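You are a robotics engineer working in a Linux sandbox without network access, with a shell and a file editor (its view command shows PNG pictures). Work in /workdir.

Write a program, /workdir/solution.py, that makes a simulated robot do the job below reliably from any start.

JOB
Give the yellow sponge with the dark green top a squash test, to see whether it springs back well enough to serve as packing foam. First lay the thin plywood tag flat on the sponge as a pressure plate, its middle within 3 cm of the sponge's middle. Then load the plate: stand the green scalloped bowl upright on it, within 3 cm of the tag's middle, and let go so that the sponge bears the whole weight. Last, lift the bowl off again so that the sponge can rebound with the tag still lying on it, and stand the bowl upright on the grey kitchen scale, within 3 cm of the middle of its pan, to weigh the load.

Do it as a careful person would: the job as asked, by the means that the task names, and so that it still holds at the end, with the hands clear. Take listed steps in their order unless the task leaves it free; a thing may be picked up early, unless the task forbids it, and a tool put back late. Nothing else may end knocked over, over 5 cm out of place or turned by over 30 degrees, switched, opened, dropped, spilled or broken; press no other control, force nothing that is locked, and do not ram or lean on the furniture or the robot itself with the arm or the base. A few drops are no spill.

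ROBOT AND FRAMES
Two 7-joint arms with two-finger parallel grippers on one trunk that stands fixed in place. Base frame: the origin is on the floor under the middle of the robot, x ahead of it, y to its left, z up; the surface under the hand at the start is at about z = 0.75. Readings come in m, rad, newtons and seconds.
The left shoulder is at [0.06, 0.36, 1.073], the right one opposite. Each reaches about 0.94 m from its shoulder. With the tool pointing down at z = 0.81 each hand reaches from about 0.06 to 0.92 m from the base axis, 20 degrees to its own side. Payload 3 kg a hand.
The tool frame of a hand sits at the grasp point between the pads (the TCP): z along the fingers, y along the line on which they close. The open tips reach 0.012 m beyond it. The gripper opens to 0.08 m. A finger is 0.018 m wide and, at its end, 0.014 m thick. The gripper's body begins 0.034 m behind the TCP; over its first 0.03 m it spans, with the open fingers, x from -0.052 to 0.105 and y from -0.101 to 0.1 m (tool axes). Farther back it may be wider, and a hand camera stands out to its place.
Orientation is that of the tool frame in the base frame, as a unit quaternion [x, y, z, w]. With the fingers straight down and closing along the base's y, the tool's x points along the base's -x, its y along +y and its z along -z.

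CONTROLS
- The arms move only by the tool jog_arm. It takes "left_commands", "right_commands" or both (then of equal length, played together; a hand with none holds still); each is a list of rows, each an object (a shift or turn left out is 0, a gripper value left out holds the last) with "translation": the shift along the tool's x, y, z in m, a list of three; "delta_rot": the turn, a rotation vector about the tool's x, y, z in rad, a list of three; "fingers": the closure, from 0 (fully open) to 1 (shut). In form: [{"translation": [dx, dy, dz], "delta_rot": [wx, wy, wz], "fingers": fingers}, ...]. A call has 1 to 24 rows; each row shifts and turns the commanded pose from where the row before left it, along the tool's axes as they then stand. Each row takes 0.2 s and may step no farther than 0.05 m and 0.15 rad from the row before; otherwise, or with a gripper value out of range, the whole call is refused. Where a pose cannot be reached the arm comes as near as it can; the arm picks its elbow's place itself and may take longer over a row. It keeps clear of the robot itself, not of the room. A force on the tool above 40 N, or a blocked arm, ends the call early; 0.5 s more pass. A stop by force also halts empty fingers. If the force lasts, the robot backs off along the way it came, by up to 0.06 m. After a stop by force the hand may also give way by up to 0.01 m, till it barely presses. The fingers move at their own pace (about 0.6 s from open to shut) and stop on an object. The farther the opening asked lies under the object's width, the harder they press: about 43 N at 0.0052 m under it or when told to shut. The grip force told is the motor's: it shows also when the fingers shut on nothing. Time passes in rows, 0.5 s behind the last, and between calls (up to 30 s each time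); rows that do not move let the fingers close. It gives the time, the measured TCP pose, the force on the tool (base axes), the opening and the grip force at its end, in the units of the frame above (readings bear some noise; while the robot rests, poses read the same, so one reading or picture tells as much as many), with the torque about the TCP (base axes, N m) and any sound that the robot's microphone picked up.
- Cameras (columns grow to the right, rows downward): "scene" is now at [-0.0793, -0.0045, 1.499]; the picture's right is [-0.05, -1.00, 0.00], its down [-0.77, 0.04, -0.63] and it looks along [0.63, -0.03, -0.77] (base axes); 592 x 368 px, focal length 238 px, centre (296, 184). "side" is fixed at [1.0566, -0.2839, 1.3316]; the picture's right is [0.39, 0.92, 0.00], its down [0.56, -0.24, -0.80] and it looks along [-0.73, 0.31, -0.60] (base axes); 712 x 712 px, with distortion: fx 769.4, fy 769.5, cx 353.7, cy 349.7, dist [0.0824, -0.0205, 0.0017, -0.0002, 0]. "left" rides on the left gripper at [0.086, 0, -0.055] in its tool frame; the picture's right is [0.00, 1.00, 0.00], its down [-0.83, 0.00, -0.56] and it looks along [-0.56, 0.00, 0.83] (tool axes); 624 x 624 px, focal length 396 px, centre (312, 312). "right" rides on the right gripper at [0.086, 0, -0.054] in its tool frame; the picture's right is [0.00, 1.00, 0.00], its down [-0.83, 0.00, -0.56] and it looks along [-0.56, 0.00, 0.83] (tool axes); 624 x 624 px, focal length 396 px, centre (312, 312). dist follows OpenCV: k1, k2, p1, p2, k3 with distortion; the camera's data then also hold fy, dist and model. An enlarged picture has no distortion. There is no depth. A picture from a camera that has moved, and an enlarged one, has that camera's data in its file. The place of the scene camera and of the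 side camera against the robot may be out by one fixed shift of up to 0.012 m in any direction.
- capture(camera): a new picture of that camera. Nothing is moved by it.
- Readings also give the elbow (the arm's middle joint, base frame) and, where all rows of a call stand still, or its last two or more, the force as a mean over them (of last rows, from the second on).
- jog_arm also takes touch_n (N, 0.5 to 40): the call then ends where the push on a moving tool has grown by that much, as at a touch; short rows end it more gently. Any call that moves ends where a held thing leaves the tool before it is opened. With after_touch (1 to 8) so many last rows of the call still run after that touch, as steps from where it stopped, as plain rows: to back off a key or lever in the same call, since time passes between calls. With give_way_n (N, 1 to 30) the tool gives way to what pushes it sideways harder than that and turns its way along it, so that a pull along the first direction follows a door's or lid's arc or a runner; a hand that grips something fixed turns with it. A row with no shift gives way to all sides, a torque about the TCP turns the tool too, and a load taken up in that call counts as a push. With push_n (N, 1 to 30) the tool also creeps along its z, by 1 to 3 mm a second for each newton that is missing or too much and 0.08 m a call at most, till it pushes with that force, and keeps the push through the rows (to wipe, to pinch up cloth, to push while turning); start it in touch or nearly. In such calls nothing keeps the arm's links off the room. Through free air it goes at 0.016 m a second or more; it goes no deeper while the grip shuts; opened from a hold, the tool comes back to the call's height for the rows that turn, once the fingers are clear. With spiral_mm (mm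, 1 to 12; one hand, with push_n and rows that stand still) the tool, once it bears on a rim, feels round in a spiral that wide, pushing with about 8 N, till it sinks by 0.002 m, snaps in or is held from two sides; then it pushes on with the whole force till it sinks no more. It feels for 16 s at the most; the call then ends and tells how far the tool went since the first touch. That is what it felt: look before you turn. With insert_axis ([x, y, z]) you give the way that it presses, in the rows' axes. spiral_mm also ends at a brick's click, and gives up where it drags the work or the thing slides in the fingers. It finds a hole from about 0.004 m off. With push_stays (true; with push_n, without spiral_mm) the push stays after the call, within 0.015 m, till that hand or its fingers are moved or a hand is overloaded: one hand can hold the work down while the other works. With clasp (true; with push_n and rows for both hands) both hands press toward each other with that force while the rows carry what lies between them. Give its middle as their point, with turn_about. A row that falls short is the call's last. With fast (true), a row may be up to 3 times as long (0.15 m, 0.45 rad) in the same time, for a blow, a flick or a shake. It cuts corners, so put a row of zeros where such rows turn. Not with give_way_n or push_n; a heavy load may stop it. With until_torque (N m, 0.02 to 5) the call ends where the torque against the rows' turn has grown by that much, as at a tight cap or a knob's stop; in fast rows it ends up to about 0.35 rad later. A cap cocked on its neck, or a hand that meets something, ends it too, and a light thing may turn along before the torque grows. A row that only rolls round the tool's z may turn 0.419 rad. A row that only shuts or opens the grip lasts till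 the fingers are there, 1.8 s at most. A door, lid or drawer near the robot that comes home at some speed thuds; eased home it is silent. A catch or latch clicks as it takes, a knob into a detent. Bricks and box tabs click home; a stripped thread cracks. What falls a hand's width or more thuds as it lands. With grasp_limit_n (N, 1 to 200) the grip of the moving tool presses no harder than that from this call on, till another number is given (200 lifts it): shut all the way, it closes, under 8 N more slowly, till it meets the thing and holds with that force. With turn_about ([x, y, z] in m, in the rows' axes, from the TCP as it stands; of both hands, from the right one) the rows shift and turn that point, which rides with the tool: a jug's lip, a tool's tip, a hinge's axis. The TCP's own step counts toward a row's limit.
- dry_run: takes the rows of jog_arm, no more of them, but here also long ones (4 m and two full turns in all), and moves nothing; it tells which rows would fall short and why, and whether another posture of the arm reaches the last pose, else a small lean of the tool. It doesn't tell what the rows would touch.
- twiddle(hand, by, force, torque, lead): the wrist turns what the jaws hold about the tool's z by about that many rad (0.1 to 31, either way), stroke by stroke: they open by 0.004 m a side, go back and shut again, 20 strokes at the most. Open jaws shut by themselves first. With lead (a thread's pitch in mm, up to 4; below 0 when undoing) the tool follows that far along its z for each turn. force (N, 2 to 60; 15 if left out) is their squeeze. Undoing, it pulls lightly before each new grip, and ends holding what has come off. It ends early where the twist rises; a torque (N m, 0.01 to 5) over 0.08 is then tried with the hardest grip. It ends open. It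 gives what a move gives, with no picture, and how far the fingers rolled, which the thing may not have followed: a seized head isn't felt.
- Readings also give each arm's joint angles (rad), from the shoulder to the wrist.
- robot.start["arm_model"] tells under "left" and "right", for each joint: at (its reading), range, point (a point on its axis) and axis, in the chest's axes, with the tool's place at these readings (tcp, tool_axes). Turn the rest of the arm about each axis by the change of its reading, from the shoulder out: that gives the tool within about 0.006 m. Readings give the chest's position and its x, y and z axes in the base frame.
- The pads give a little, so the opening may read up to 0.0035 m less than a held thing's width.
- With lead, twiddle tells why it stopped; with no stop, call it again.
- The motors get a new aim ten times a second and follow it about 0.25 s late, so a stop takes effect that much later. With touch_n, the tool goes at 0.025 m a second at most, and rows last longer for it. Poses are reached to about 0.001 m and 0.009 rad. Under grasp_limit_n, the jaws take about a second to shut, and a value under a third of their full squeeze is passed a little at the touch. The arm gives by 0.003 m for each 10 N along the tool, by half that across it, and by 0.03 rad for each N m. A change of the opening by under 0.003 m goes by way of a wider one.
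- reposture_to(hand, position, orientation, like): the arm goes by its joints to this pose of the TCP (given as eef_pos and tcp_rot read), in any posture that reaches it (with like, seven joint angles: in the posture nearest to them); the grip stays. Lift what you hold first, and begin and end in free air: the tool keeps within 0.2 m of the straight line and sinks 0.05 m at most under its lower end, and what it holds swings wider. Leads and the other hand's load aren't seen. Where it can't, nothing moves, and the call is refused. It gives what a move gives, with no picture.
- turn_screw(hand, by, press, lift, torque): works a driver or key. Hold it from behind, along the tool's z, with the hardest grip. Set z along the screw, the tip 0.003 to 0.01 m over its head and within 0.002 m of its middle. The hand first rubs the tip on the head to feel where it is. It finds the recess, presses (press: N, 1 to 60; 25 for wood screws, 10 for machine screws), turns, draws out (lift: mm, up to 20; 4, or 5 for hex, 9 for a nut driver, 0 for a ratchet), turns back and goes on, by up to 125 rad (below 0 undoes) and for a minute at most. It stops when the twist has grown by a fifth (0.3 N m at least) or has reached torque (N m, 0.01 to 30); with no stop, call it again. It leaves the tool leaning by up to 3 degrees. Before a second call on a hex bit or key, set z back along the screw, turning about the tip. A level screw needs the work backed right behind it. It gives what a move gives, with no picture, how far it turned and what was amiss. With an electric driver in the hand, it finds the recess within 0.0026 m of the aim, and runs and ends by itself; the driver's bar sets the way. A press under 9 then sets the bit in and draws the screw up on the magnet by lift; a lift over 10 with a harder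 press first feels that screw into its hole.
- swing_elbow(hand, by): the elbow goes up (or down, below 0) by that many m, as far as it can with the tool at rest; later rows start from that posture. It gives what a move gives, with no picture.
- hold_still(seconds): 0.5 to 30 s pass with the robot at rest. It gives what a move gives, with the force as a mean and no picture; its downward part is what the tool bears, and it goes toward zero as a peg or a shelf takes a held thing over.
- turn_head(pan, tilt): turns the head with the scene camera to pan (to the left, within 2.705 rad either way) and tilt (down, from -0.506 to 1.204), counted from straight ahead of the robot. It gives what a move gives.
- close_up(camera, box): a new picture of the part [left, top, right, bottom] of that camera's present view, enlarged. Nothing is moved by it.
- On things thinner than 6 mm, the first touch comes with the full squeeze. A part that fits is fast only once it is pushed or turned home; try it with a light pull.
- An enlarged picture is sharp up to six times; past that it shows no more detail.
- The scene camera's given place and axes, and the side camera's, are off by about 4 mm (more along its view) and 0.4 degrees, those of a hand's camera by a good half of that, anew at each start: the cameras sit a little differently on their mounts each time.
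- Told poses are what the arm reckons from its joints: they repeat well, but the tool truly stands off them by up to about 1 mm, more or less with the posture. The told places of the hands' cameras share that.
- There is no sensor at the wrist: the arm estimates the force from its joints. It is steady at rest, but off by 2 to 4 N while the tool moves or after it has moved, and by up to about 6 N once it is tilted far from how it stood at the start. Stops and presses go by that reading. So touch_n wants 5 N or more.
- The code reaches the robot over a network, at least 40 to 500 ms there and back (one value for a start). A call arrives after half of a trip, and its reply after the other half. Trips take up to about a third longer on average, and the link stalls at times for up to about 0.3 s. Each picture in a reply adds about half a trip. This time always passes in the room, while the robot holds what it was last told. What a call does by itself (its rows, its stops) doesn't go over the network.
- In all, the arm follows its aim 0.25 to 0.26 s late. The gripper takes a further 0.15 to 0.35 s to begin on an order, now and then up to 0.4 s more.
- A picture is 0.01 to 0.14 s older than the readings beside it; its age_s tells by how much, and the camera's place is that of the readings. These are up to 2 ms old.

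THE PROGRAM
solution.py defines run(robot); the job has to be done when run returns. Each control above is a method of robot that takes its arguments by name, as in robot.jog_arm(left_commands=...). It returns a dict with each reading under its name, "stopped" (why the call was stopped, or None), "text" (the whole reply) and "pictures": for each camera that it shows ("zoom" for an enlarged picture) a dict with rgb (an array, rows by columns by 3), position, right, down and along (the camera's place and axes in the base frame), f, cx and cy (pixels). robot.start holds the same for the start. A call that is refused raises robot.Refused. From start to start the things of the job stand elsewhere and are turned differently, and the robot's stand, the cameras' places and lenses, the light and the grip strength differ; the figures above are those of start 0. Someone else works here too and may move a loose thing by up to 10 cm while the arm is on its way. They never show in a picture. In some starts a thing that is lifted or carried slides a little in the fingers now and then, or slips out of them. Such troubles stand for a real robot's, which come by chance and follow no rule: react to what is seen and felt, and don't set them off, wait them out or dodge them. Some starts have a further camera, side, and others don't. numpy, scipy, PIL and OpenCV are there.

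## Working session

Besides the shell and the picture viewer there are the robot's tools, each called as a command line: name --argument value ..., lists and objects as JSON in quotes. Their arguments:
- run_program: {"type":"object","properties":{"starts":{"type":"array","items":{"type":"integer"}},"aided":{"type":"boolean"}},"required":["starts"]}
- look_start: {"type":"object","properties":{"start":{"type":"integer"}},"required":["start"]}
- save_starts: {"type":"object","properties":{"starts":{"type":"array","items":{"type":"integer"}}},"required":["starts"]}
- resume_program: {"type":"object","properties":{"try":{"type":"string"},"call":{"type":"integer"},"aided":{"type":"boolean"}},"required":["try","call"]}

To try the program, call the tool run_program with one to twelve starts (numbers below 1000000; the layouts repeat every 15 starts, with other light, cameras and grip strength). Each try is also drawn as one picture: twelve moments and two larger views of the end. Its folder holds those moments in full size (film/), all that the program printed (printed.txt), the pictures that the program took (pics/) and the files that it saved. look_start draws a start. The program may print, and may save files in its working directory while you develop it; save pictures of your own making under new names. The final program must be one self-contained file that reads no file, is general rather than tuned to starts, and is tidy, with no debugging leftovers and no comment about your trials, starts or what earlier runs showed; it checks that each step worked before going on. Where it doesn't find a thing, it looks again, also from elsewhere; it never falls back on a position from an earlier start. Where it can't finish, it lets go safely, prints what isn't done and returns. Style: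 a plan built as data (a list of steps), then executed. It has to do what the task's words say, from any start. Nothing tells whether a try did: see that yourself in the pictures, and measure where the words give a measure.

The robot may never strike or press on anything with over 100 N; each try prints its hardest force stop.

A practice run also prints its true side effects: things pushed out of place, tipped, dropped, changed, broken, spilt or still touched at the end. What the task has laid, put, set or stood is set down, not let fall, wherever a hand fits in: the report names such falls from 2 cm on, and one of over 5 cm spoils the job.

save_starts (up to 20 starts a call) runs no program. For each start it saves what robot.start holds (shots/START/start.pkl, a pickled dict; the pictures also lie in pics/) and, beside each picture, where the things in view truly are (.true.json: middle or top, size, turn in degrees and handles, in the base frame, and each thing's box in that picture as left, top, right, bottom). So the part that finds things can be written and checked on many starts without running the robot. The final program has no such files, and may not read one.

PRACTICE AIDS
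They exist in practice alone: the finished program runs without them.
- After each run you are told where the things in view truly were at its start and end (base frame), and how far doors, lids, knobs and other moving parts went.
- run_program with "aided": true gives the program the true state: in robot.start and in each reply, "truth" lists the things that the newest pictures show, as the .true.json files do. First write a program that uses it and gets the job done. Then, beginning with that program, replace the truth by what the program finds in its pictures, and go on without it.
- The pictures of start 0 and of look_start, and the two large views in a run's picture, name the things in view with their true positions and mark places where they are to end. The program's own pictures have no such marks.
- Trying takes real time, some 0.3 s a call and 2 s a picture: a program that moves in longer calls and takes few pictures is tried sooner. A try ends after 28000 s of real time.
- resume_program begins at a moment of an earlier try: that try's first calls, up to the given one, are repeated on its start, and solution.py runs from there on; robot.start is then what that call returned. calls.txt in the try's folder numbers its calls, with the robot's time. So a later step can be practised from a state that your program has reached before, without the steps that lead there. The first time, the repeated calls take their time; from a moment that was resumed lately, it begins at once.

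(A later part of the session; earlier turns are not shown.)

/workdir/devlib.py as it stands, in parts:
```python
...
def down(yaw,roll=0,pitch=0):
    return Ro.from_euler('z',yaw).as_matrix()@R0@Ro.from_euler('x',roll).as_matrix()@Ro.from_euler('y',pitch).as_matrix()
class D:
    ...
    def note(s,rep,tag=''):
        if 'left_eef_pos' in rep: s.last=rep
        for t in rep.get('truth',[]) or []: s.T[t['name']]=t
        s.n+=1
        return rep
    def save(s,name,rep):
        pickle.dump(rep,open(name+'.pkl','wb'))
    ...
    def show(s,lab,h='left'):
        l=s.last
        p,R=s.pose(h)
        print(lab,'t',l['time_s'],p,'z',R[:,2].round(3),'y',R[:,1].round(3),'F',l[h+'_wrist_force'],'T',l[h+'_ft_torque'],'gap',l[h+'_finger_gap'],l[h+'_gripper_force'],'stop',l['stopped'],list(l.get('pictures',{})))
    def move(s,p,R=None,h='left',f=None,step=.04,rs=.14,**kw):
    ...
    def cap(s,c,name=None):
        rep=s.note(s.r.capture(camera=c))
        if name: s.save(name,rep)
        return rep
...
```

View /workdir/v/m.png

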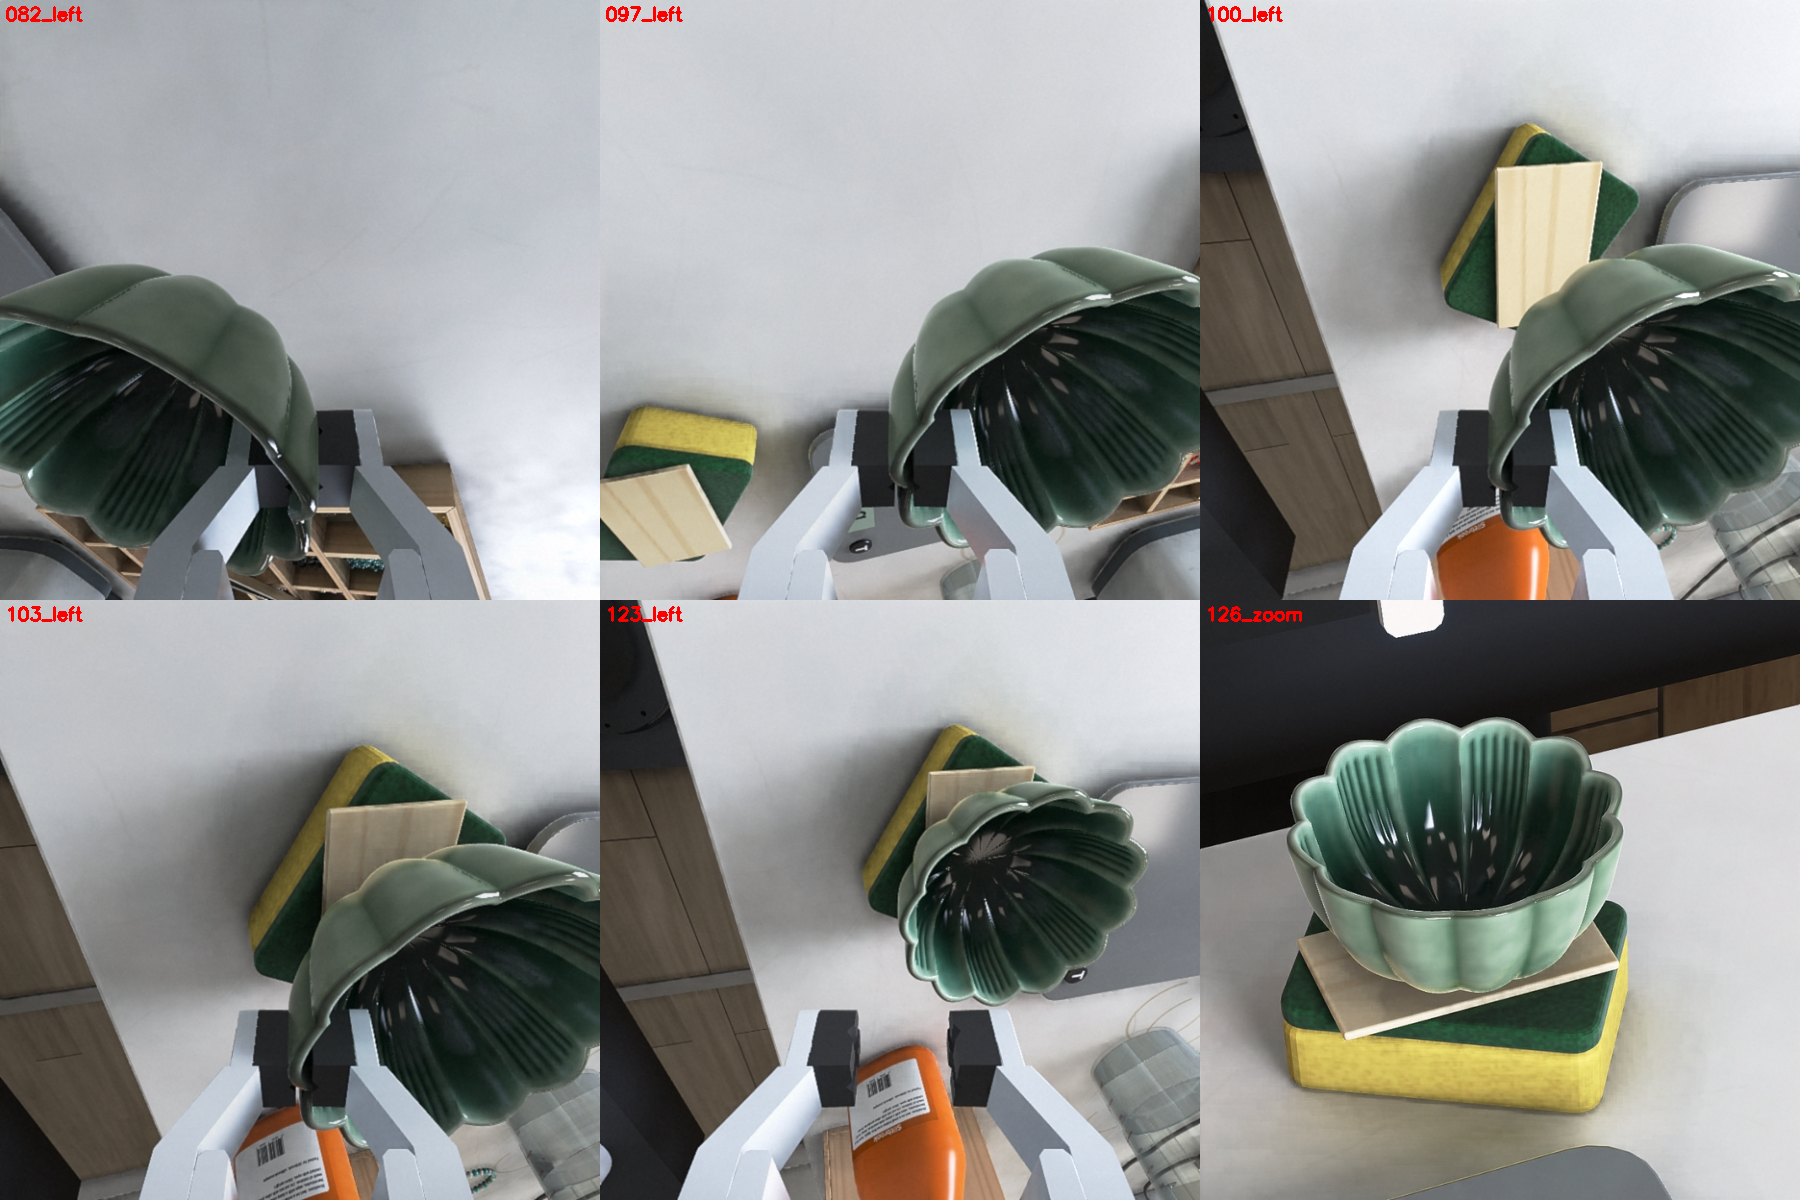

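```bash
cd /workdir; cat > solution.py <<'E'
import sys; sys.path.insert(0,'/workdir')
import os, numpy as np
from devlib import *
def proj(p,P):
    d=np.array(P)-p['position']; z=d@p['along']
    return np.stack([p['cx']+p['f']*(d@p['right'])/z,p['cy']+p['f']*(d@p['down'])/z],-1)
def run(robot):
    d=D(robot)
    d.move([0.45,-0.48,1.13],down(0),h='right',step=0.045)
    d.move([0.48,0.38,1.12],down(0),step=0.045)
    d.note(robot.turn_head(pan=0,tilt=0.9))
    p=d.cap('scene','scene')['pictures']['scene']
    uv=proj(p,[[x,y,.75] for x in (.22,.85) for y in (-.45,.45)])
    box=[int(v) for v in [*uv.min(0),*uv.max(0)]]
    print(box)
    d.save('zoom',d.note(robot.close_up(camera='scene',box=box)))
    d.move([0.52,0.03,1.12],down(0,0,0.35),step=0.045); d.show('high'); d.cap('left','high')
    d.move([0.50,-0.05,1.08],down(-np.pi/2,0,0.0),step=0.045); d.show('high'); d.cap('left','high2')
    sc=d.T['kitchen scale pan']['top']
    d.move([sc[0]-0.02,sc[1]+0.05,0.95],down(-0.5,0.21,0.0),step=0.045); d.show('scale'); d.cap('left','scale')
E
```

```text
(no output)
```

run_program --starts '[0,1,2,3,4,5,6,7,8,9,10,11]' --aided true

```text
start 0: the program ran to its end; ended at 14 s after 11 calls; force stops 0; side effects: none; picture: runs/005_start0/film.png
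truly, at the start (base frame, m): plywood gift tag middle [0.337, 0.135, 0.751], turned 90.0 degrees; sponge middle [0.413, -0.09, 0.766]; green scalloped bowl middle [0.571, 0.037, 0.775], turned 13.0 degrees; kitchen scale pan top [0.618, -0.15, 0.768], turned -90.0 degrees; glue remover spray trigger middle [0.344, -0.33, 0.93], turned to -0.0 degrees (shut 0.0, open 20.0); glue remover spray middle [0.37, -0.315, 0.862], turned 30.0 degrees; toggles drawer middle [0.389, -0.449, 0.884], slid to 0.0 (shut 0.0, open 0.11); pink bead strand middle [0.573, 0.332, 0.759]; beaded wire bangle middle [0.43, 0.24, 0.753], turned 90.0 degrees; kitchen scale tare button middle [0.514, -0.205, 0.769], slid to -0.0 (shut 0.0, open 0.002); measuring jug middle [0.65, -0.39, 0.822], turned -70.0 degrees; ash gem box middle [0.661, 0.41, 0.769], turned 91.0 degrees; kitchen scale middle [0.6, -0.15, 0.759], turned -90.0 degrees; gold heart bead middle [0.755, 0.012, 0.756], turned -100.0 degrees; heart print bead middle [0.812, 0.074, 0.756], turned 60.0 degrees; heart print bead middle [0.807, 0.064, 0.756], turned 120.0 degrees
truly, at the end (base frame, m): plywood gift tag middle [0.337, 0.135, 0.751], turned 90.0 degrees; sponge middle [0.413, -0.09, 0.766]; green scalloped bowl middle [0.571, 0.037, 0.775], turned 13.0 degrees; kitchen scale pan top [0.618, -0.15, 0.768], turned -90.0 degrees; kitchen scale middle [0.6, -0.15, 0.759], turned -90.0 degrees; kitchen scale tare button middle [0.514, -0.205, 0.769], slid to -0.0 (shut 0.0, open 0.002); peach bead strand middle [0.756, -0.102, 0.759]; peach bead strand middle [0.758, -0.091, 0.757]; toggles drawer middle [0.389, -0.449, 0.884], slid to 0.0 (shut 0.0, open 0.11); peach bead strand middle [0.763, -0.085, 0.757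]; green bead strand middle [0.746, -0.182, 0.758]; peach bead strand middle [0.772, -0.08, 0.757]; steel hoops drawer middle [0.389, -0.556, 0.884], slid to 0.0 (shut 0.0, open 0.11); gold heart bead middle [0.756, 0.0, 0.756], turned -70.0 degrees; green bead strand middle [0.757, -0.199, 0.756]; glue remover spray trigger middle [0.344, -0.33, 0.93], turned to -0.0 degrees (shut 0.0, open 20.0)
truly, parts that move: glue remover spray trigger turns from 0 (shut) to 20 (open) degrees: -0 at the start, -0 to -0 on the way, -0 at the end; toggles drawer slides from 0 (shut) to 110 (open) mm: 0 at the start, 0 to 0 on the way, 0 at the end; kitchen scale tare button slides from 0 (shut) to 2 (open) mm: -0 at the start, -0 to -0 on the way, -0 at the end; jewellery box lid turns from 0 (shut) to 100 (open) degrees: -0 at the start, -0 to -0 on the way, -0 at the end; repairs drawer slides from 0 (shut) to 110 (open) mm: 0 at the start, 0 to 0 on the way, 0 at the end; steel hoops drawer slides from 0 (shut) to 110 (open) mm: 0 at the start, 0 to 0 on the way, 0 at the end; wood beads drawer slides from 0 (shut) to 110 (open) mm: 0 at the start, 0 to 0 on the way, 0 at the end; star charms drawer slides from 0 (shut) to 110 (open) mm: 0 at the start, 0 to 0 on the way, 0 at the end
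[157, 130, 434, 255]
high t 7.8 [0.5195 0.0305 1.1198] z [-0.347  0.004 -0.938] y [0.001 1.    0.004] F [-1.1, 0.5, -0.8] T [-0.14, -0.06, -0.13] gap 0.0799 0.1 stop None []
high t 11.1 [ 0.5011 -0.0501  1.0809] z [-0.003  0.    -1.   ] y [ 1.    -0.001 -0.003] F [-0.3, 1.5, 0.2] T [-0.25, -0.02, -0.12] gap 0.0799 0.0 stop None []
scale t 13.6 [ 0.5975 -0.1005  0.9509] z [-0.095 -0.189 -0.977] y [ 0.464  0.86  -0.212] F [-0.4, 1.2, 0.3] T [-0.1, -0.08, -0.11] gap 0.0799 0.0 stop None []

start 1: the program ran to its end; ended at 16 s after 11 calls; force stops 0; side effects: none; picture: runs/005_start1/film.png
truly, at the start (base frame, m): plywood gift tag middle [0.525, 0.193, 0.751], turned 90.0 degrees; sponge middle [0.425, 0.135, 0.766]; green scalloped bowl middle [0.639, 0.225, 0.775], turned -177.0 degrees; kitchen scale pan top [0.568, -0.1, 0.768], turned -90.0 degrees; pink bead strand middle [0.523, 0.382, 0.759]; kitchen scale middle [0.55, -0.1, 0.759], turned -90.0 degrees; green bead strand middle [0.696, -0.132, 0.758]; green bead strand middle [0.707, -0.149, 0.756]; peach bead strand middle [0.706, -0.052, 0.759]; peach bead strand middle [0.708, -0.041, 0.757]; measuring jug middle [0.6, -0.34, 0.822], turned -70.0 degrees; peach bead strand middle [0.713, -0.035, 0.757]; ash gem box middle [0.611, 0.46, 0.769], turned 91.0 degrees; peach bead strand middle [0.722, -0.03, 0.757]; jewellery box lid middle [0.355, 0.46, 0.806], turned to -0.0 degrees (shut 0.0, open 100.0); kitchen scale tare button middle [0.464, -0.155, 0.769], slid to -0.0 (shut 0.0, open 0.002)
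truly, at the end (base frame, m): plywood gift tag middle [0.525, 0.193, 0.751], turned 90.0 degrees; sponge middle [0.425, 0.135, 0.766]; green scalloped bowl middle [0.639, 0.225, 0.775], turned -177.0 degrees; kitchen scale pan top [0.568, -0.1, 0.768], turned -90.0 degrees; kitchen scale middle [0.55, -0.1, 0.759], turned -90.0 degrees; kitchen scale tare button middle [0.464, -0.155, 0.769], slid to -0.0 (shut 0.0, open 0.002); peach bead strand middle [0.706, -0.052, 0.759]; peach bead strand middle [0.708, -0.041, 0.757]; peach bead strand middle [0.713, -0.035, 0.757]; green bead strand middle [0.696, -0.132, 0.758]; peach bead strand middle [0.722, -0.03, 0.757]; gold heart bead middle [0.706, 0.05, 0.756], turned -70.0 degrees; steel hoops drawer middle [0.339, -0.506, 0.884], slid to 0.0 (shut 0.0, open 0.11); green bead strand middle [0.707, -0.149, 0.756]; gold heart bead middle [0.716, 0.044, 0.756], turned -80.0 degrees; gold heart bead middle [0.724, 0.044, 0.756], turned -120.0 degrees
truly, parts that move: jewellery box lid turns from 0 (shut) to 100 (open) degrees: -0 at the start, -0 to -0 on the way, -0 at the end; kitchen scale tare button slides from 0 (shut) to 2 (open) mm: -0 at the start, -0 to -0 on the way, -0 at the end; glue remover spray trigger turns from 0 (shut) to 20 (open) degrees: -0 at the start, -0 to -0 on the way, -0 at the end; steel hoops drawer slides from 0 (shut) to 110 (open) mm: 0 at the start, 0 to 0 on the way, 0 at the end; toggles drawer slides from 0 (shut) to 110 (open) mm: 0 at the start, 0 to 0 on the way, 0 at the end; star charms drawer slides from 0 (shut) to 110 (open) mm: 0 at the start, 0 to 0 on the way, 0 at the end; brass wire drawer slides from 0 (shut) to 110 (open) mm: 0 at the start, 0 to 0 on the way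, 0 at the end; wood beads drawer slides from 0 (shut) to 110 (open) mm: 0 at the start, 0 to 0 on the way, 0 at the end
[165, 132, 426, 250]
high t 9.0 [0.5199 0.0314 1.1212] z [-0.343  0.001 -0.939] y [-0.004  1.     0.003] F [-2.9, -0.3, -2.0] T [0.11, -0.31, 0.0] gap 0.08 0.1 stop None []
high t 13.2 [ 0.5002 -0.0512  1.0792] z [ 0.  0. -1.] y [ 1.    -0.003  0.   ] F [-1.8, 0.7, -1.5] T [0.05, 0.07, 0.04] gap 0.08 0.0 stop None []
scale t 16.0 [ 0.5479 -0.0504  0.9501] z [-0.101 -0.19  -0.977] y [ 0.466  0.858 -0.215] F [-0.5, 0.5, -3.0] T [0.23, 0.08, 0.15] gap 0.08 0.1 stop None []

start 2: the program ran to its end; ended at 13 s after 11 calls; force stops 0; side effects: none; picture: runs/005_start2/film.png
truly, at the start (base frame, m): plywood gift tag middle [0.525, 0.049, 0.751], turned 90.0 degrees; sponge middle [0.376, 0.085, 0.766]; green scalloped bowl middle [0.623, 0.219, 0.775], turned 18.0 degrees; kitchen scale pan top [0.618, -0.1, 0.768], turned -90.0 degrees; measuring jug middle [0.65, -0.34, 0.822], turned -70.0 degrees; kitchen scale tare button middle [0.514, -0.155, 0.769], slid to -0.0 (shut 0.0, open 0.002); glue remover spray trigger middle [0.344, -0.28, 0.93], turned to -0.0 degrees (shut 0.0, open 20.0); kitchen scale middle [0.6, -0.1, 0.759], turned -90.0 degrees; glue remover spray middle [0.37, -0.265, 0.862], turned 30.0 degrees; beaded wire bangle middle [0.43, 0.29, 0.753], turned 90.0 degrees; jewellery box lid middle [0.405, 0.46, 0.806], turned to -0.0 degrees (shut 0.0, open 100.0); pink bead strand middle [0.573, 0.382, 0.759]; green bead strand middle [0.746, -0.132, 0.758]; green bead strand middle [0.757, -0.149, 0.756]; walnut jewellery box middle [0.405, 0.46, 0.775], turned 90.0 degrees; peach bead strand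 middle [0.756, -0.052, 0.759]
truly, at the end (base frame, m): plywood gift tag middle [0.525, 0.049, 0.751], turned 90.0 degrees; sponge middle [0.376, 0.085, 0.766]; green scalloped bowl middle [0.623, 0.219, 0.775], turned 18.0 degrees; kitchen scale pan top [0.618, -0.1, 0.768], turned -90.0 degrees; kitchen scale middle [0.6, -0.1, 0.759], turned -90.0 degrees; kitchen scale tare button middle [0.514, -0.155, 0.769], slid to -0.0 (shut 0.0, open 0.002); peach bead strand middle [0.756, -0.052, 0.759]; peach bead strand middle [0.758, -0.041, 0.757]; steel hoops drawer middle [0.389, -0.506, 0.884], slid to 0.0 (shut 0.0, open 0.11); peach bead strand middle [0.763, -0.035, 0.757]; green bead strand middle [0.746, -0.132, 0.758]; peach bead strand middle [0.772, -0.03, 0.757]; gold heart bead middle [0.756, 0.05, 0.756], turned -70.0 degrees; green bead strand middle [0.757, -0.149, 0.756]; gold heart bead middle [0.755, 0.062, 0.756], turned -100.0 degrees; gold heart bead middle [0.766, 0.044, 0.756], turned -80.0 degrees
truly, parts that move: kitchen scale tare button slides from 0 (shut) to 2 (open) mm: -0 at the start, -0 to -0 on the way, -0 at the end; glue remover spray trigger turns from 0 (shut) to 20 (open) degrees: -0 at the start, -0 to -0 on the way, -0 at the end; jewellery box lid turns from 0 (shut) to 100 (open) degrees: -0 at the start, -0 to -0 on the way, -0 at the end; repairs drawer slides from 0 (shut) to 110 (open) mm: 0 at the start, 0 to 0 on the way, 0 at the end; steel hoops drawer slides from 0 (shut) to 110 (open) mm: 0 at the start, 0 to 0 on the way, 0 at the end; toggles drawer slides from 0 (shut) to 110 (open) mm: 0 at the start, 0 to 0 on the way, 0 at the end; star charms drawer slides from 0 (shut) to 110 (open) mm: 0 at the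 start, 0 to 0 on the way, 0 at the end; brass wire drawer slides from 0 (shut) to 110 (open) mm: 0 at the start, 0 to 0 on the way, 0 at the end
[163, 131, 429, 251]
high t 7.3 [0.5195 0.0305 1.1202] z [-0.344  0.006 -0.939] y [0.001 1.    0.006] F [0.4, 1.3, 0.4] T [-0.1, 0.13, 0.0] gap 0.0799 0.1 stop None []
high t 10.5 [ 0.5001 -0.0508  1.0799] z [ 0.003 -0.003 -1.   ] y [ 1.    -0.006  0.003] F [-0.1, 1.6, 1.4] T [0.02, 0.13, -0.01] gap 0.0799 0.0 stop None []
scale t 13.0 [ 0.598  -0.0496  0.9502] z [-0.101 -0.188 -0.977] y [ 0.467  0.858 -0.213] F [0.2, 1.3, -0.4] T [-0.04, 0.17, -0.11] gap 0.0799 0.0 stop None []

start 3: the program ran to its end; ended at 18 s after 11 calls; force stops 0; side effects: none; picture: runs/005_start3/film.png
truly, at the start (base frame, m): plywood gift tag middle [0.406, 0.053, 0.751], turned 90.0 degrees; sponge middle [0.345, -0.185, 0.766]; green scalloped bowl middle [0.584, 0.102, 0.775], turned -45.0 degrees; kitchen scale pan top [0.618, -0.15, 0.768], turned -90.0 degrees; glue remover spray trigger middle [0.344, -0.33, 0.93], turned to -0.0 degrees (shut 0.0, open 20.0); toggles drawer middle [0.389, -0.449, 0.884], slid to 0.0 (shut 0.0, open 0.11); measuring jug middle [0.65, -0.39, 0.822], turned -70.0 degrees; gold heart bead middle [0.755, 0.012, 0.756], turned -100.0 degrees; glue remover spray middle [0.37, -0.315, 0.862], turned 30.0 degrees; pink bead strand middle [0.573, 0.332, 0.759]; heart print bead middle [0.812, 0.074, 0.756], turned 60.0 degrees; heart print bead middle [0.807, 0.064, 0.756], turned 120.0 degrees; heart print bead middle [0.806, 0.058, 0.756], turned 170.0 degrees; gold heart bead middle [0.756, 0.0, 0.756], turned -70.0 degrees; gold heart bead middle [0.77, 0.011, 0.756],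 turned -110.0 degrees; rose pearl strand middle [0.814, 0.247, 0.759]
truly, at the end (base frame, m): plywood gift tag middle [0.406, 0.053, 0.751], turned 90.0 degrees; sponge middle [0.345, -0.185, 0.766]; green scalloped bowl middle [0.584, 0.102, 0.775], turned -45.0 degrees; kitchen scale pan top [0.618, -0.15, 0.768], turned -90.0 degrees; kitchen scale middle [0.6, -0.15, 0.759], turned -90.0 degrees; kitchen scale tare button middle [0.514, -0.205, 0.769], slid to -0.0 (shut 0.0, open 0.002); peach bead strand middle [0.756, -0.102, 0.759]; peach bead strand middle [0.758, -0.091, 0.757]; peach bead strand middle [0.763, -0.085, 0.757]; toggles drawer middle [0.389, -0.449, 0.884], slid to 0.0 (shut 0.0, open 0.11); green bead strand middle [0.746, -0.182, 0.758]; peach bead strand middle [0.772, -0.08, 0.757]; steel hoops drawer middle [0.389, -0.556, 0.884], slid to 0.0 (shut 0.0, open 0.11); gold heart bead middle [0.756, 0.0, 0.756], turned -70.0 degrees; green bead strand middle [0.757, -0.199, 0.756]; glue remover spray trigger middle [0.344, -0.33, 0.93], turned to -0.0 degrees (shut 0.0, open 20.0)
truly, parts that move: glue remover spray trigger turns from 0 (shut) to 20 (open) degrees: -0 at the start, -0 to -0 on the way, -0 at the end; toggles drawer slides from 0 (shut) to 110 (open) mm: 0 at the start, 0 to 0 on the way, 0 at the end; steel hoops drawer slides from 0 (shut) to 110 (open) mm: 0 at the start, 0 to 0 on the way, 0 at the end; wood beads drawer slides from 0 (shut) to 110 (open) mm: 0 at the start, 0 to 0 on the way, 0 at the end; brass wire drawer slides from 0 (shut) to 110 (open) mm: 0 at the start, 0 to 0 on the way, 0 at the end; jewellery box lid turns from 0 (shut) to 100 (open) degrees: -0 at the start, -0 to -0 on the way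, -0 at the end; repairs drawer slides from 0 (shut) to 110 (open) mm: 0 at the start, 0 to 0 on the way, 0 at the end; tags drawer slides from 0 (shut) to 110 (open) mm: 0 at the start, 0 to 0 on the way, 0 at the end
[139, 123, 452, 264]
high t 9.6 [0.5214 0.0315 1.1214] z [-0.339 -0.004 -0.941] y [-0.001  1.    -0.004] F [0.6, -0.5, -0.1] T [0.07, 0.04, -0.13] gap 0.08 0.0 stop None []
high t 14.2 [ 0.4992 -0.0509  1.0795] z [-0.007  0.004 -1.   ] y [ 1.    -0.003 -0.007] F [0.5, 0.0, -0.4] T [-0.08, 0.06, 0.09] gap 0.08 0.0 stop None []
scale t 17.3 [ 0.598  -0.0999  0.9495] z [-0.098 -0.187 -0.978] y [ 0.464  0.861 -0.211] F [-1.0, -0.7, -0.6] T [-0.06, -0.1, 0.03] gap 0.08 0.1 stop None []

start 4: the program ran to its end; ended at 14 s after 11 calls; force stops 0; side effects: none; picture: runs/005_start4/film.png
truly, at the start (base frame, m): plywood gift tag middle [0.468, -0.002, 0.751], turned 90.0 degrees; sponge middle [0.333, -0.056, 0.766]; green scalloped bowl middle [0.601, 0.213, 0.775], turned 102.0 degrees; kitchen scale pan top [0.568, -0.15, 0.768], turned -90.0 degrees; green bead strand middle [0.696, -0.182, 0.758]; green bead strand middle [0.707, -0.199, 0.756]; kitchen scale middle [0.55, -0.15, 0.759], turned -90.0 degrees; measuring jug middle [0.6, -0.39, 0.822], turned -70.0 degrees; peach bead strand middle [0.706, -0.102, 0.759]; peach bead strand middle [0.708, -0.091, 0.757]; peach bead strand middle [0.713, -0.085, 0.757]; peach bead strand middle [0.722, -0.08, 0.757]; kitchen scale tare button middle [0.464, -0.205, 0.769], slid to -0.0 (shut 0.0, open 0.002); tweezer arm middle [0.793, -0.091, 0.78], turned to -0.0 degrees (shut 0.0, open 8.0); jelly heart bead middle [0.761, -0.1, 0.756], turned 132.0 degrees; jelly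 heart bead middle [0.761, -0.093, 0.756], turned -161.0 degrees
truly, at the end (base frame, m): plywood gift tag middle [0.468, -0.002, 0.751], turned 90.0 degrees; sponge middle [0.333, -0.056, 0.766]; green scalloped bowl middle [0.601, 0.213, 0.775], turned 102.0 degrees; kitchen scale pan top [0.568, -0.15, 0.768], turned -90.0 degrees; kitchen scale middle [0.55, -0.15, 0.759], turned -90.0 degrees; kitchen scale tare button middle [0.464, -0.205, 0.769], slid to -0.0 (shut 0.0, open 0.002); peach bead strand middle [0.706, -0.102, 0.759]; peach bead strand middle [0.708, -0.091, 0.757]; peach bead strand middle [0.713, -0.085, 0.757]; green bead strand middle [0.696, -0.182, 0.758]; peach bead strand middle [0.722, -0.08, 0.757]; gold heart bead middle [0.706, 0.0, 0.756], turned -70.0 degrees; green bead strand middle [0.707, -0.199, 0.756]; toggles drawer middle [0.339, -0.449, 0.884], slid to 0.0 (shut 0.0, open 0.11); gold heart bead middle [0.705, 0.012, 0.756], turned -100.0 degrees; gold heart bead middle [0.717, -0.006, 0.756], turned -80.0 degrees
truly, parts that move: kitchen scale tare button slides from 0 (shut) to 2 (open) mm: -0 at the start, -0 to -0 on the way, -0 at the end; tweezer arm turns from 0 (shut) to 8 (open) degrees: -0 at the start, -0 to -0 on the way, -0 at the end; toggles drawer slides from 0 (shut) to 110 (open) mm: 0 at the start, 0 to 0 on the way, 0 at the end; glue remover spray trigger turns from 0 (shut) to 20 (open) degrees: -0 at the start, -0 to -0 on the way, -0 at the end; wood beads drawer slides from 0 (shut) to 110 (open) mm: 0 at the start, 0 to 0 on the way, 0 at the end; jewellery box lid turns from 0 (shut) to 100 (open) degrees: -0 at the start, -0 to -0 on the way, -0 at the end; repairs drawer slides from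 0 (shut) to 110 (open) mm: 0 at the start, 0 to 0 on the way, 0 at the end; steel hoops drawer slides from 0 (shut) to 110 (open) mm: 0 at the start, 0 to 0 on the way, 0 at the end
[120, 115, 471, 273]
high t 8.3 [0.519  0.0296 1.1199] z [-0.345  0.004 -0.939] y [0.001 1.    0.004] F [-0.2, -0.8, 0.9] T [0.02, 0.23, -0.11] gap 0.08 0.0 stop None []
high t 11.5 [ 0.5    -0.0499  1.0805] z [-0.    -0.003 -1.   ] y [ 1.    -0.001  0.   ] F [0.4, 1.0, 0.4] T [0.02, 0.12, 0.01] gap 0.08 0.1 stop None []
scale t 13.9 [ 0.548  -0.1     0.9496] z [-0.103 -0.185 -0.977] y [ 0.469  0.858 -0.212] F [1.1, 0.8, 0.8] T [0.09, 0.17, -0.11] gap 0.08 0.1 stop None []

start 5: the program ran to its end; ended at 14 s after 11 calls; force stops 0; side effects: none; picture: runs/005_start5/film.png
truly, at the start (base frame, m): plywood gift tag middle [0.632, 0.14, 0.751], turned 90.0 degrees; sponge middle [0.46, 0.126, 0.766]; green scalloped bowl middle [0.624, 0.273, 0.775], turned -96.0 degrees; kitchen scale pan top [0.618, -0.1, 0.768], turned -90.0 degrees; kitchen scale middle [0.6, -0.1, 0.759], turned -90.0 degrees; kitchen scale tare button middle [0.514, -0.155, 0.769], slid to -0.0 (shut 0.0, open 0.002); pink bead strand middle [0.573, 0.382, 0.759]; measuring jug middle [0.65, -0.34, 0.822], turned -70.0 degrees; green bead strand middle [0.746, -0.133, 0.758]; beaded wire bangle middle [0.43, 0.29, 0.753], turned 90.0 degrees; green bead strand middle [0.757, -0.149, 0.756]; peach bead strand middle [0.756, -0.052, 0.759]; jewellery box lid middle [0.405, 0.46, 0.806], turned to -0.0 degrees (shut 0.0, open 100.0); peach bead strand middle [0.758, -0.042, 0.757]; peach bead strand middle [0.763, -0.035, 0.757]; glue remover spray trigger middle [0.343, -0.28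, 0.93], turned to -0.0 degrees (shut 0.0, open 20.0)
truly, at the end (base frame, m): plywood gift tag middle [0.632, 0.14, 0.751], turned 90.0 degrees; sponge middle [0.46, 0.126, 0.766]; green scalloped bowl middle [0.624, 0.273, 0.775], turned -96.0 degrees; kitchen scale pan top [0.618, -0.1, 0.768], turned -90.0 degrees; kitchen scale middle [0.6, -0.1, 0.759], turned -90.0 degrees; kitchen scale tare button middle [0.514, -0.155, 0.769], slid to -0.0 (shut 0.0, open 0.002); peach bead strand middle [0.756, -0.052, 0.759]; peach bead strand middle [0.758, -0.042, 0.757]; peach bead strand middle [0.763, -0.035, 0.757]; green bead strand middle [0.746, -0.133, 0.758]; peach bead strand middle [0.772, -0.031, 0.757]; toggles drawer middle [0.389, -0.399, 0.884], slid to 0.0 (shut 0.0, open 0.11); gold heart bead middle [0.756, 0.049, 0.756], turned -70.0 degrees; green bead strand middle [0.757, -0.149, 0.756]; gold heart bead middle [0.755, 0.061, 0.756], turned -100.0 degrees; gold heart bead middle [0.767, 0.044, 0.756], turned -80.0 degrees
truly, parts that move: kitchen scale tare button slides from 0 (shut) to 2 (open) mm: -0 at the start, -0 to -0 on the way, -0 at the end; jewellery box lid turns from 0 (shut) to 100 (open) degrees: -0 at the start, -0 to -0 on the way, -0 at the end; glue remover spray trigger turns from 0 (shut) to 20 (open) degrees: -0 at the start, -0 to -0 on the way, -0 at the end; steel hoops drawer slides from 0 (shut) to 110 (open) mm: 0 at the start, 0 to 0 on the way, 0 at the end; toggles drawer slides from 0 (shut) to 110 (open) mm: 0 at the start, 0 to 0 on the way, 0 at the end; star charms drawer slides from 0 (shut) to 110 (open) mm: 0 at the start, 0 to 0 on the way, 0 at the end; brass wire drawer slides from 0 (shut) to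 110 (open) mm: 0 at the start, 0 to 0 on the way, 0 at the end; wood beads drawer slides from 0 (shut) to 110 (open) mm: 0 at the start, 0 to 0 on the way, 0 at the end
[160, 130, 431, 253]
high t 7.8 [0.5199 0.0301 1.1207] z [-0.341  0.006 -0.94 ] y [0.001 1.    0.006] F [-0.8, 1.1, 0.8] T [-0.3, 0.09, 0.24] gap 0.08 0.0 stop None []
high t 11.1 [ 0.5002 -0.0503  1.08  ] z [ 0.003 -0.006 -1.   ] y [ 1.    -0.006  0.003] F [-0.6, 0.4, 0.9] T [-0.23, 0.01, 0.17] gap 0.08 0.0 stop None []
scale t 13.5 [ 0.5967 -0.0506  0.9496] z [-0.104 -0.183 -0.978] y [ 0.463  0.861 -0.21 ] F [-0.7, 0.4, 1.0] T [-0.09, -0.07, 0.17] gap 0.08 0.0 stop None []

start 6: the program ran to its end; ended at 21 s after 11 calls; force stops 0; side effects: none; picture: runs/005_start6/film.png
truly, at the start (base frame, m): plywood gift tag middle [0.495, -0.009, 0.751], turned 90.0 degrees; sponge middle [0.359, -0.106, 0.766]; green scalloped bowl middle [0.606, 0.15, 0.775], turned -117.0 degrees; kitchen scale pan top [0.568, -0.2, 0.768], turned -90.0 degrees; measuring jug middle [0.6, -0.44, 0.822], turned -70.0 degrees; kitchen scale middle [0.55, -0.2, 0.759], turned -90.0 degrees; green bead strand middle [0.696, -0.232, 0.758]; kitchen scale tare button middle [0.464, -0.255, 0.769], slid to -0.0 (shut 0.0, open 0.002); green bead strand middle [0.707, -0.249, 0.756]; pink bead strand middle [0.523, 0.282, 0.759]; rose pearl strand middle [0.764, 0.197, 0.759]; peach bead strand middle [0.706, -0.152, 0.759]; ash gem box middle [0.611, 0.36, 0.769], turned 91.0 degrees; glue remover spray trigger middle [0.294, -0.38, 0.93], turned to -0.0 degrees (shut 0.0, open 20.0); peach bead strand middle [0.708, -0.141, 0.757]; amber bead strand middle [0.784, 0.262, 0.76]
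truly, at the end (base frame, m): plywood gift tag middle [0.495, -0.009, 0.751], turned 90.0 degrees; sponge middle [0.359, -0.106, 0.766]; green scalloped bowl middle [0.606, 0.15, 0.775], turned -117.0 degrees; kitchen scale pan top [0.568, -0.2, 0.768], turned -90.0 degrees; kitchen scale middle [0.55, -0.2, 0.759], turned -90.0 degrees; kitchen scale tare button middle [0.464, -0.255, 0.769], slid to -0.0 (shut 0.0, open 0.002); peach bead strand middle [0.706, -0.152, 0.759]; peach bead strand middle [0.708, -0.141, 0.757]; peach bead strand middle [0.713, -0.135, 0.757]; green bead strand middle [0.696, -0.232, 0.758]; peach bead strand middle [0.722, -0.13, 0.757]; gold heart bead middle [0.706, -0.05, 0.756], turned -70.0 degrees; toggles drawer middle [0.339, -0.499, 0.884], slid to 0.0 (shut 0.0, open 0.11); green bead strand middle [0.707, -0.249, 0.756]; glue remover spray trigger middle [0.294, -0.38, 0.93], turned to -0.0 degrees (shut 0.0, open 20.0); gold heart bead middle [0.705, -0.038, 0.756], turned -100.0 degrees
truly, parts that move: kitchen scale tare button slides from 0 (shut) to 2 (open) mm: -0 at the start, -0 to -0 on the way, -0 at the end; glue remover spray trigger turns from 0 (shut) to 20 (open) degrees: -0 at the start, -0 to -0 on the way, -0 at the end; jewellery box lid turns from 0 (shut) to 100 (open) degrees: -0 at the start, -0 to -0 on the way, -0 at the end; toggles drawer slides from 0 (shut) to 110 (open) mm: 0 at the start, 0 to 0 on the way, 0 at the end; steel hoops drawer slides from 0 (shut) to 110 (open) mm: 0 at the start, 0 to 0 on the way, 0 at the end; wood beads drawer slides from 0 (shut) to 110 (open) mm: 0 at the start, 0 to 0 on the way, 0 at the end; brass wire drawer slides from 0 (shut) to 110 (open) mm: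 0 at the start, 0 to 0 on the way, 0 at the end; star charms drawer slides from 0 (shut) to 110 (open) mm: 0 at the start, 0 to 0 on the way, 0 at the end
[156, 129, 435, 255]
high t 11.5 [0.5194 0.0322 1.1219] z [-0.343  0.    -0.939] y [0. 1. 0.] F [0.7, -2.5, 0.4] T [0.42, 0.11, -0.24] gap 0.08 0.0 stop None []
high t 16.3 [ 0.4994 -0.0514  1.0785] z [ 0.003 -0.    -1.   ] y [ 1.    -0.003  0.003] F [0.9, -0.1, 0.8] T [0.04, 0.14, -0.18] gap 0.08 0.0 stop None []
scale t 19.6 [ 0.5487 -0.1492  0.9502] z [-0.106 -0.187 -0.977] y [ 0.461  0.861 -0.215] F [-0.3, 0.6, 1.2] T [0.06, -0.09, 0.03] gap 0.08 0.0 stop None []

start 7: the program ran to its end; ended at 14 s after 11 calls; force stops 0; side effects: none; picture: runs/005_start7/film.png
truly, at the start (base frame, m): plywood gift tag middle [0.37, -0.05, 0.751], turned 90.0 degrees; sponge middle [0.57, 0.091, 0.766]; green scalloped bowl middle [0.665, 0.268, 0.775], turned -108.0 degrees; kitchen scale pan top [0.618, -0.1, 0.768], turned -90.0 degrees; kitchen scale middle [0.6, -0.1, 0.759], turned -90.0 degrees; kitchen scale tare button middle [0.514, -0.155, 0.769], slid to -0.0 (shut 0.0, open 0.002); measuring jug middle [0.65, -0.34, 0.822], turned -70.0 degrees; glue remover spray trigger middle [0.344, -0.28, 0.93], turned to -0.0 degrees (shut 0.0, open 20.0); green bead strand middle [0.746, -0.132, 0.758]; glue remover spray middle [0.37, -0.265, 0.862], turned 30.0 degrees; green bead strand middle [0.757, -0.149, 0.756]; peach bead strand middle [0.756, -0.052, 0.759]; peach bead strand middle [0.758, -0.041, 0.757]; pink bead strand middle [0.573, 0.382, 0.759]; peach bead strand middle [0.763, -0.035, 0.757]; peach bead strand middle [0.772, -0.03, 0.757]
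truly, at the end (base frame, m): plywood gift tag middle [0.37, -0.05, 0.751], turned 90.0 degrees; sponge middle [0.57, 0.091, 0.766]; green scalloped bowl middle [0.665, 0.268, 0.775], turned -108.0 degrees; kitchen scale pan top [0.618, -0.1, 0.768], turned -90.0 degrees; kitchen scale middle [0.6, -0.1, 0.759], turned -90.0 degrees; kitchen scale tare button middle [0.514, -0.155, 0.769], slid to -0.0 (shut 0.0, open 0.002); peach bead strand middle [0.756, -0.052, 0.759]; peach bead strand middle [0.758, -0.041, 0.757]; peach bead strand middle [0.763, -0.035, 0.757]; steel hoops drawer middle [0.389, -0.506, 0.884], slid to 0.0 (shut 0.0, open 0.11); green bead strand middle [0.746, -0.132, 0.758]; peach bead strand middle [0.772, -0.03, 0.757]; toggles drawer middle [0.389, -0.399, 0.884], slid to 0.0 (shut 0.0, open 0.11); gold heart bead middle [0.756, 0.05, 0.756], turned -70.0 degrees; green bead strand middle [0.757, -0.149, 0.756]; gold heart bead middle [0.766, 0.044, 0.756], turned -80.0 degrees
truly, parts that move: kitchen scale tare button slides from 0 (shut) to 2 (open) mm: -0 at the start, -0 to -0 on the way, -0 at the end; glue remover spray trigger turns from 0 (shut) to 20 (open) degrees: -0 at the start, -0 to -0 on the way, -0 at the end; steel hoops drawer slides from 0 (shut) to 110 (open) mm: 0 at the start, 0 to 0 on the way, 0 at the end; toggles drawer slides from 0 (shut) to 110 (open) mm: 0 at the start, 0 to 0 on the way, 0 at the end; brass wire drawer slides from 0 (shut) to 110 (open) mm: 0 at the start, 0 to 0 on the way, 0 at the end; wood beads drawer slides from 0 (shut) to 110 (open) mm: 0 at the start, 0 to 0 on the way, 0 at the end; tags drawer slides from 0 (shut) to 110 (open) mm: 0 at the start, 0 to 0 on the way, 0 at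 the end; jewellery box lid turns from 0 (shut) to 100 (open) degrees: -0 at the start, -0 to -0 on the way, -0 at the end
[140, 123, 451, 263]
high t 8.4 [0.5189 0.0301 1.1207] z [-0.343  0.004 -0.939] y [0.001 1.    0.004] F [-0.4, 1.9, 0.1] T [-0.29, 0.02, -0.07] gap 0.0801 0.2 stop None []
high t 11.6 [ 0.4995 -0.0496  1.0796] z [ 0.003 -0.006 -1.   ] y [ 1.    -0.003  0.003] F [0.6, 2.0, -1.2] T [-0.24, 0.1, -0.26] gap 0.0801 0.0 stop None []
scale t 13.9 [ 0.5984 -0.0502  0.95  ] z [-0.104 -0.185 -0.977] y [ 0.465  0.86  -0.212] F [-0.4, 0.7, -0.5] T [-0.14, -0.07, -0.35] gap 0.0801 0.1 stop None []

start 8: the program ran to its end; ended at 13 s after 11 calls; force stops 0; side effects: none; picture: runs/005_start8/film.png
truly, at the start (base frame, m): plywood gift tag middle [0.502, -0.053, 0.751], turned 90.0 degrees; sponge middle [0.298, -0.229, 0.766]; green scalloped bowl middle [0.574, 0.123, 0.775], turned -121.0 degrees; kitchen scale pan top [0.568, -0.2, 0.768], turned -90.0 degrees; measuring jug middle [0.6, -0.44, 0.822], turned -70.0 degrees; kitchen scale tare button middle [0.464, -0.255, 0.769], slid to -0.0 (shut 0.0, open 0.002); kitchen scale middle [0.55, -0.2, 0.759], turned -90.0 degrees; pink bead strand middle [0.523, 0.282, 0.759]; glue remover spray trigger middle [0.293, -0.38, 0.93], turned to -0.0 degrees (shut 0.0, open 20.0); green bead strand middle [0.696, -0.233, 0.758]; green bead strand middle [0.707, -0.249, 0.756]; beaded wire bangle middle [0.38, 0.19, 0.753], turned 90.0 degrees; glue remover spray middle [0.32, -0.365, 0.862], turned 30.0 degrees; toggles drawer middle [0.339, -0.499, 0.884], slid to 0.0 (shut 0.0, open 0.11); peach bead strand middle [0.706, -0.152, 0.759]; gold heart bead middle [0.705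, -0.039, 0.756], turned -100.0 degrees
truly, at the end (base frame, m): plywood gift tag middle [0.502, -0.053, 0.751], turned 90.0 degrees; sponge middle [0.298, -0.229, 0.766]; green scalloped bowl middle [0.574, 0.123, 0.775], turned -121.0 degrees; kitchen scale pan top [0.568, -0.2, 0.768], turned -90.0 degrees; kitchen scale middle [0.55, -0.2, 0.759], turned -90.0 degrees; kitchen scale tare button middle [0.464, -0.255, 0.769], slid to -0.0 (shut 0.0, open 0.002); peach bead strand middle [0.706, -0.152, 0.759]; peach bead strand middle [0.708, -0.142, 0.757]; peach bead strand middle [0.713, -0.135, 0.757]; green bead strand middle [0.696, -0.233, 0.758]; peach bead strand middle [0.722, -0.131, 0.757]; gold heart bead middle [0.706, -0.051, 0.756], turned -70.0 degrees; green bead strand middle [0.707, -0.249, 0.756]; toggles drawer middle [0.339, -0.499, 0.884], slid to 0.0 (shut 0.0, open 0.11); gold heart bead middle [0.705, -0.039, 0.756], turned -100.0 degrees; gold heart bead middle [0.717, -0.056, 0.756], turned -80.0 degrees
truly, parts that move: kitchen scale tare button slides from 0 (shut) to 2 (open) mm: -0 at the start, -0 to -0 on the way, -0 at the end; glue remover spray trigger turns from 0 (shut) to 20 (open) degrees: -0 at the start, -0 to -0 on the way, -0 at the end; toggles drawer slides from 0 (shut) to 110 (open) mm: 0 at the start, 0 to 0 on the way, 0 at the end; wood beads drawer slides from 0 (shut) to 110 (open) mm: 0 at the start, 0 to 0 on the way, 0 at the end; jewellery box lid turns from 0 (shut) to 100 (open) degrees: -0 at the start, -0 to -0 on the way, -0 at the end; repairs drawer slides from 0 (shut) to 110 (open) mm: 0 at the start, 0 to 0 on the way, 0 at the end; steel hoops drawer slides from 0 (shut) to 110 (open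) mm: 0 at the start, 0 to 0 on the way, 0 at the end; brass wire drawer slides from 0 (shut) to 110 (open) mm: 0 at the start, 0 to 0 on the way, 0 at the end
[124, 116, 466, 270]
high t 7.3 [0.5184 0.0305 1.1193] z [-0.344  0.002 -0.939] y [0.002 1.    0.002] F [-0.7, 1.2, -0.6] T [-0.19, 0.0, -0.01] gap 0.0801 0.0 stop None []
high t 10.5 [ 0.5002 -0.0503  1.0803] z [-0.006  0.    -1.   ] y [ 1.    -0.006 -0.006] F [-1.4, 0.9, -0.4] T [-0.11, -0.2, 0.0] gap 0.0801 0.1 stop None []
scale t 12.8 [ 0.5494 -0.1495  0.95  ] z [-0.1   -0.186 -0.977] y [ 0.46   0.863 -0.211] F [-1.5, 1.2, 1.4] T [-0.29, -0.31, -0.03] gap 0.0801 0.1 stop None []

start 9: the program ran to its end; ended at 15 s after 11 calls; force stops 0; side effects: none; picture: runs/005_start9/film.png
truly, at the start (base frame, m): plywood gift tag middle [0.347, 0.015, 0.751], turned 90.0 degrees; sponge middle [0.393, -0.148, 0.766]; green scalloped bowl middle [0.553, 0.218, 0.775], turned 5.0 degrees; kitchen scale pan top [0.618, -0.15, 0.768], turned -90.0 degrees; glue remover spray trigger middle [0.344, -0.33, 0.93], turned to -0.0 degrees (shut 0.0, open 20.0); glue remover spray middle [0.37, -0.315, 0.862], turned 30.0 degrees; kitchen scale tare button middle [0.514, -0.205, 0.769], slid to -0.0 (shut 0.0, open 0.002); measuring jug middle [0.65, -0.39, 0.822], turned -70.0 degrees; kitchen scale middle [0.6, -0.15, 0.759], turned -90.0 degrees; pink bead strand middle [0.573, 0.332, 0.759]; ash gem box middle [0.661, 0.41, 0.769], turned 91.0 degrees; green bead strand middle [0.757, -0.199, 0.756]; findings chest middle [0.385, -0.61, 0.837], turned 90.0 degrees; rose pearl strand middle [0.814, 0.247, 0.759]; beaded wire bangle middle [0.6, -0.55, 0.753], turned 90.0 degrees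; beaded wire bangle middle [0.43, 0.24, 0.753], turned 90.0 degrees
truly, at the end (base frame, m): plywood gift tag middle [0.347, 0.015, 0.751], turned 90.0 degrees; sponge middle [0.393, -0.148, 0.766]; green scalloped bowl middle [0.553, 0.218, 0.775], turned 5.0 degrees; kitchen scale pan top [0.618, -0.15, 0.768], turned -90.0 degrees; kitchen scale middle [0.6, -0.15, 0.759], turned -90.0 degrees; kitchen scale tare button middle [0.514, -0.205, 0.769], slid to -0.0 (shut 0.0, open 0.002); peach bead strand middle [0.756, -0.102, 0.759]; peach bead strand middle [0.758, -0.091, 0.757]; peach bead strand middle [0.763, -0.085, 0.757]; green bead strand middle [0.746, -0.182, 0.758]; peach bead strand middle [0.772, -0.08, 0.757]; gold heart bead middle [0.756, 0.0, 0.756], turned -70.0 degrees; green bead strand middle [0.757, -0.199, 0.756]; glue remover spray trigger middle [0.344, -0.33, 0.93], turned to -0.0 degrees (shut 0.0, open 20.0); gold heart bead middle [0.767, -0.006, 0.756], turned -80.0 degrees; gold heart bead middle [0.774, -0.006, 0.756], turned -120.0 degrees
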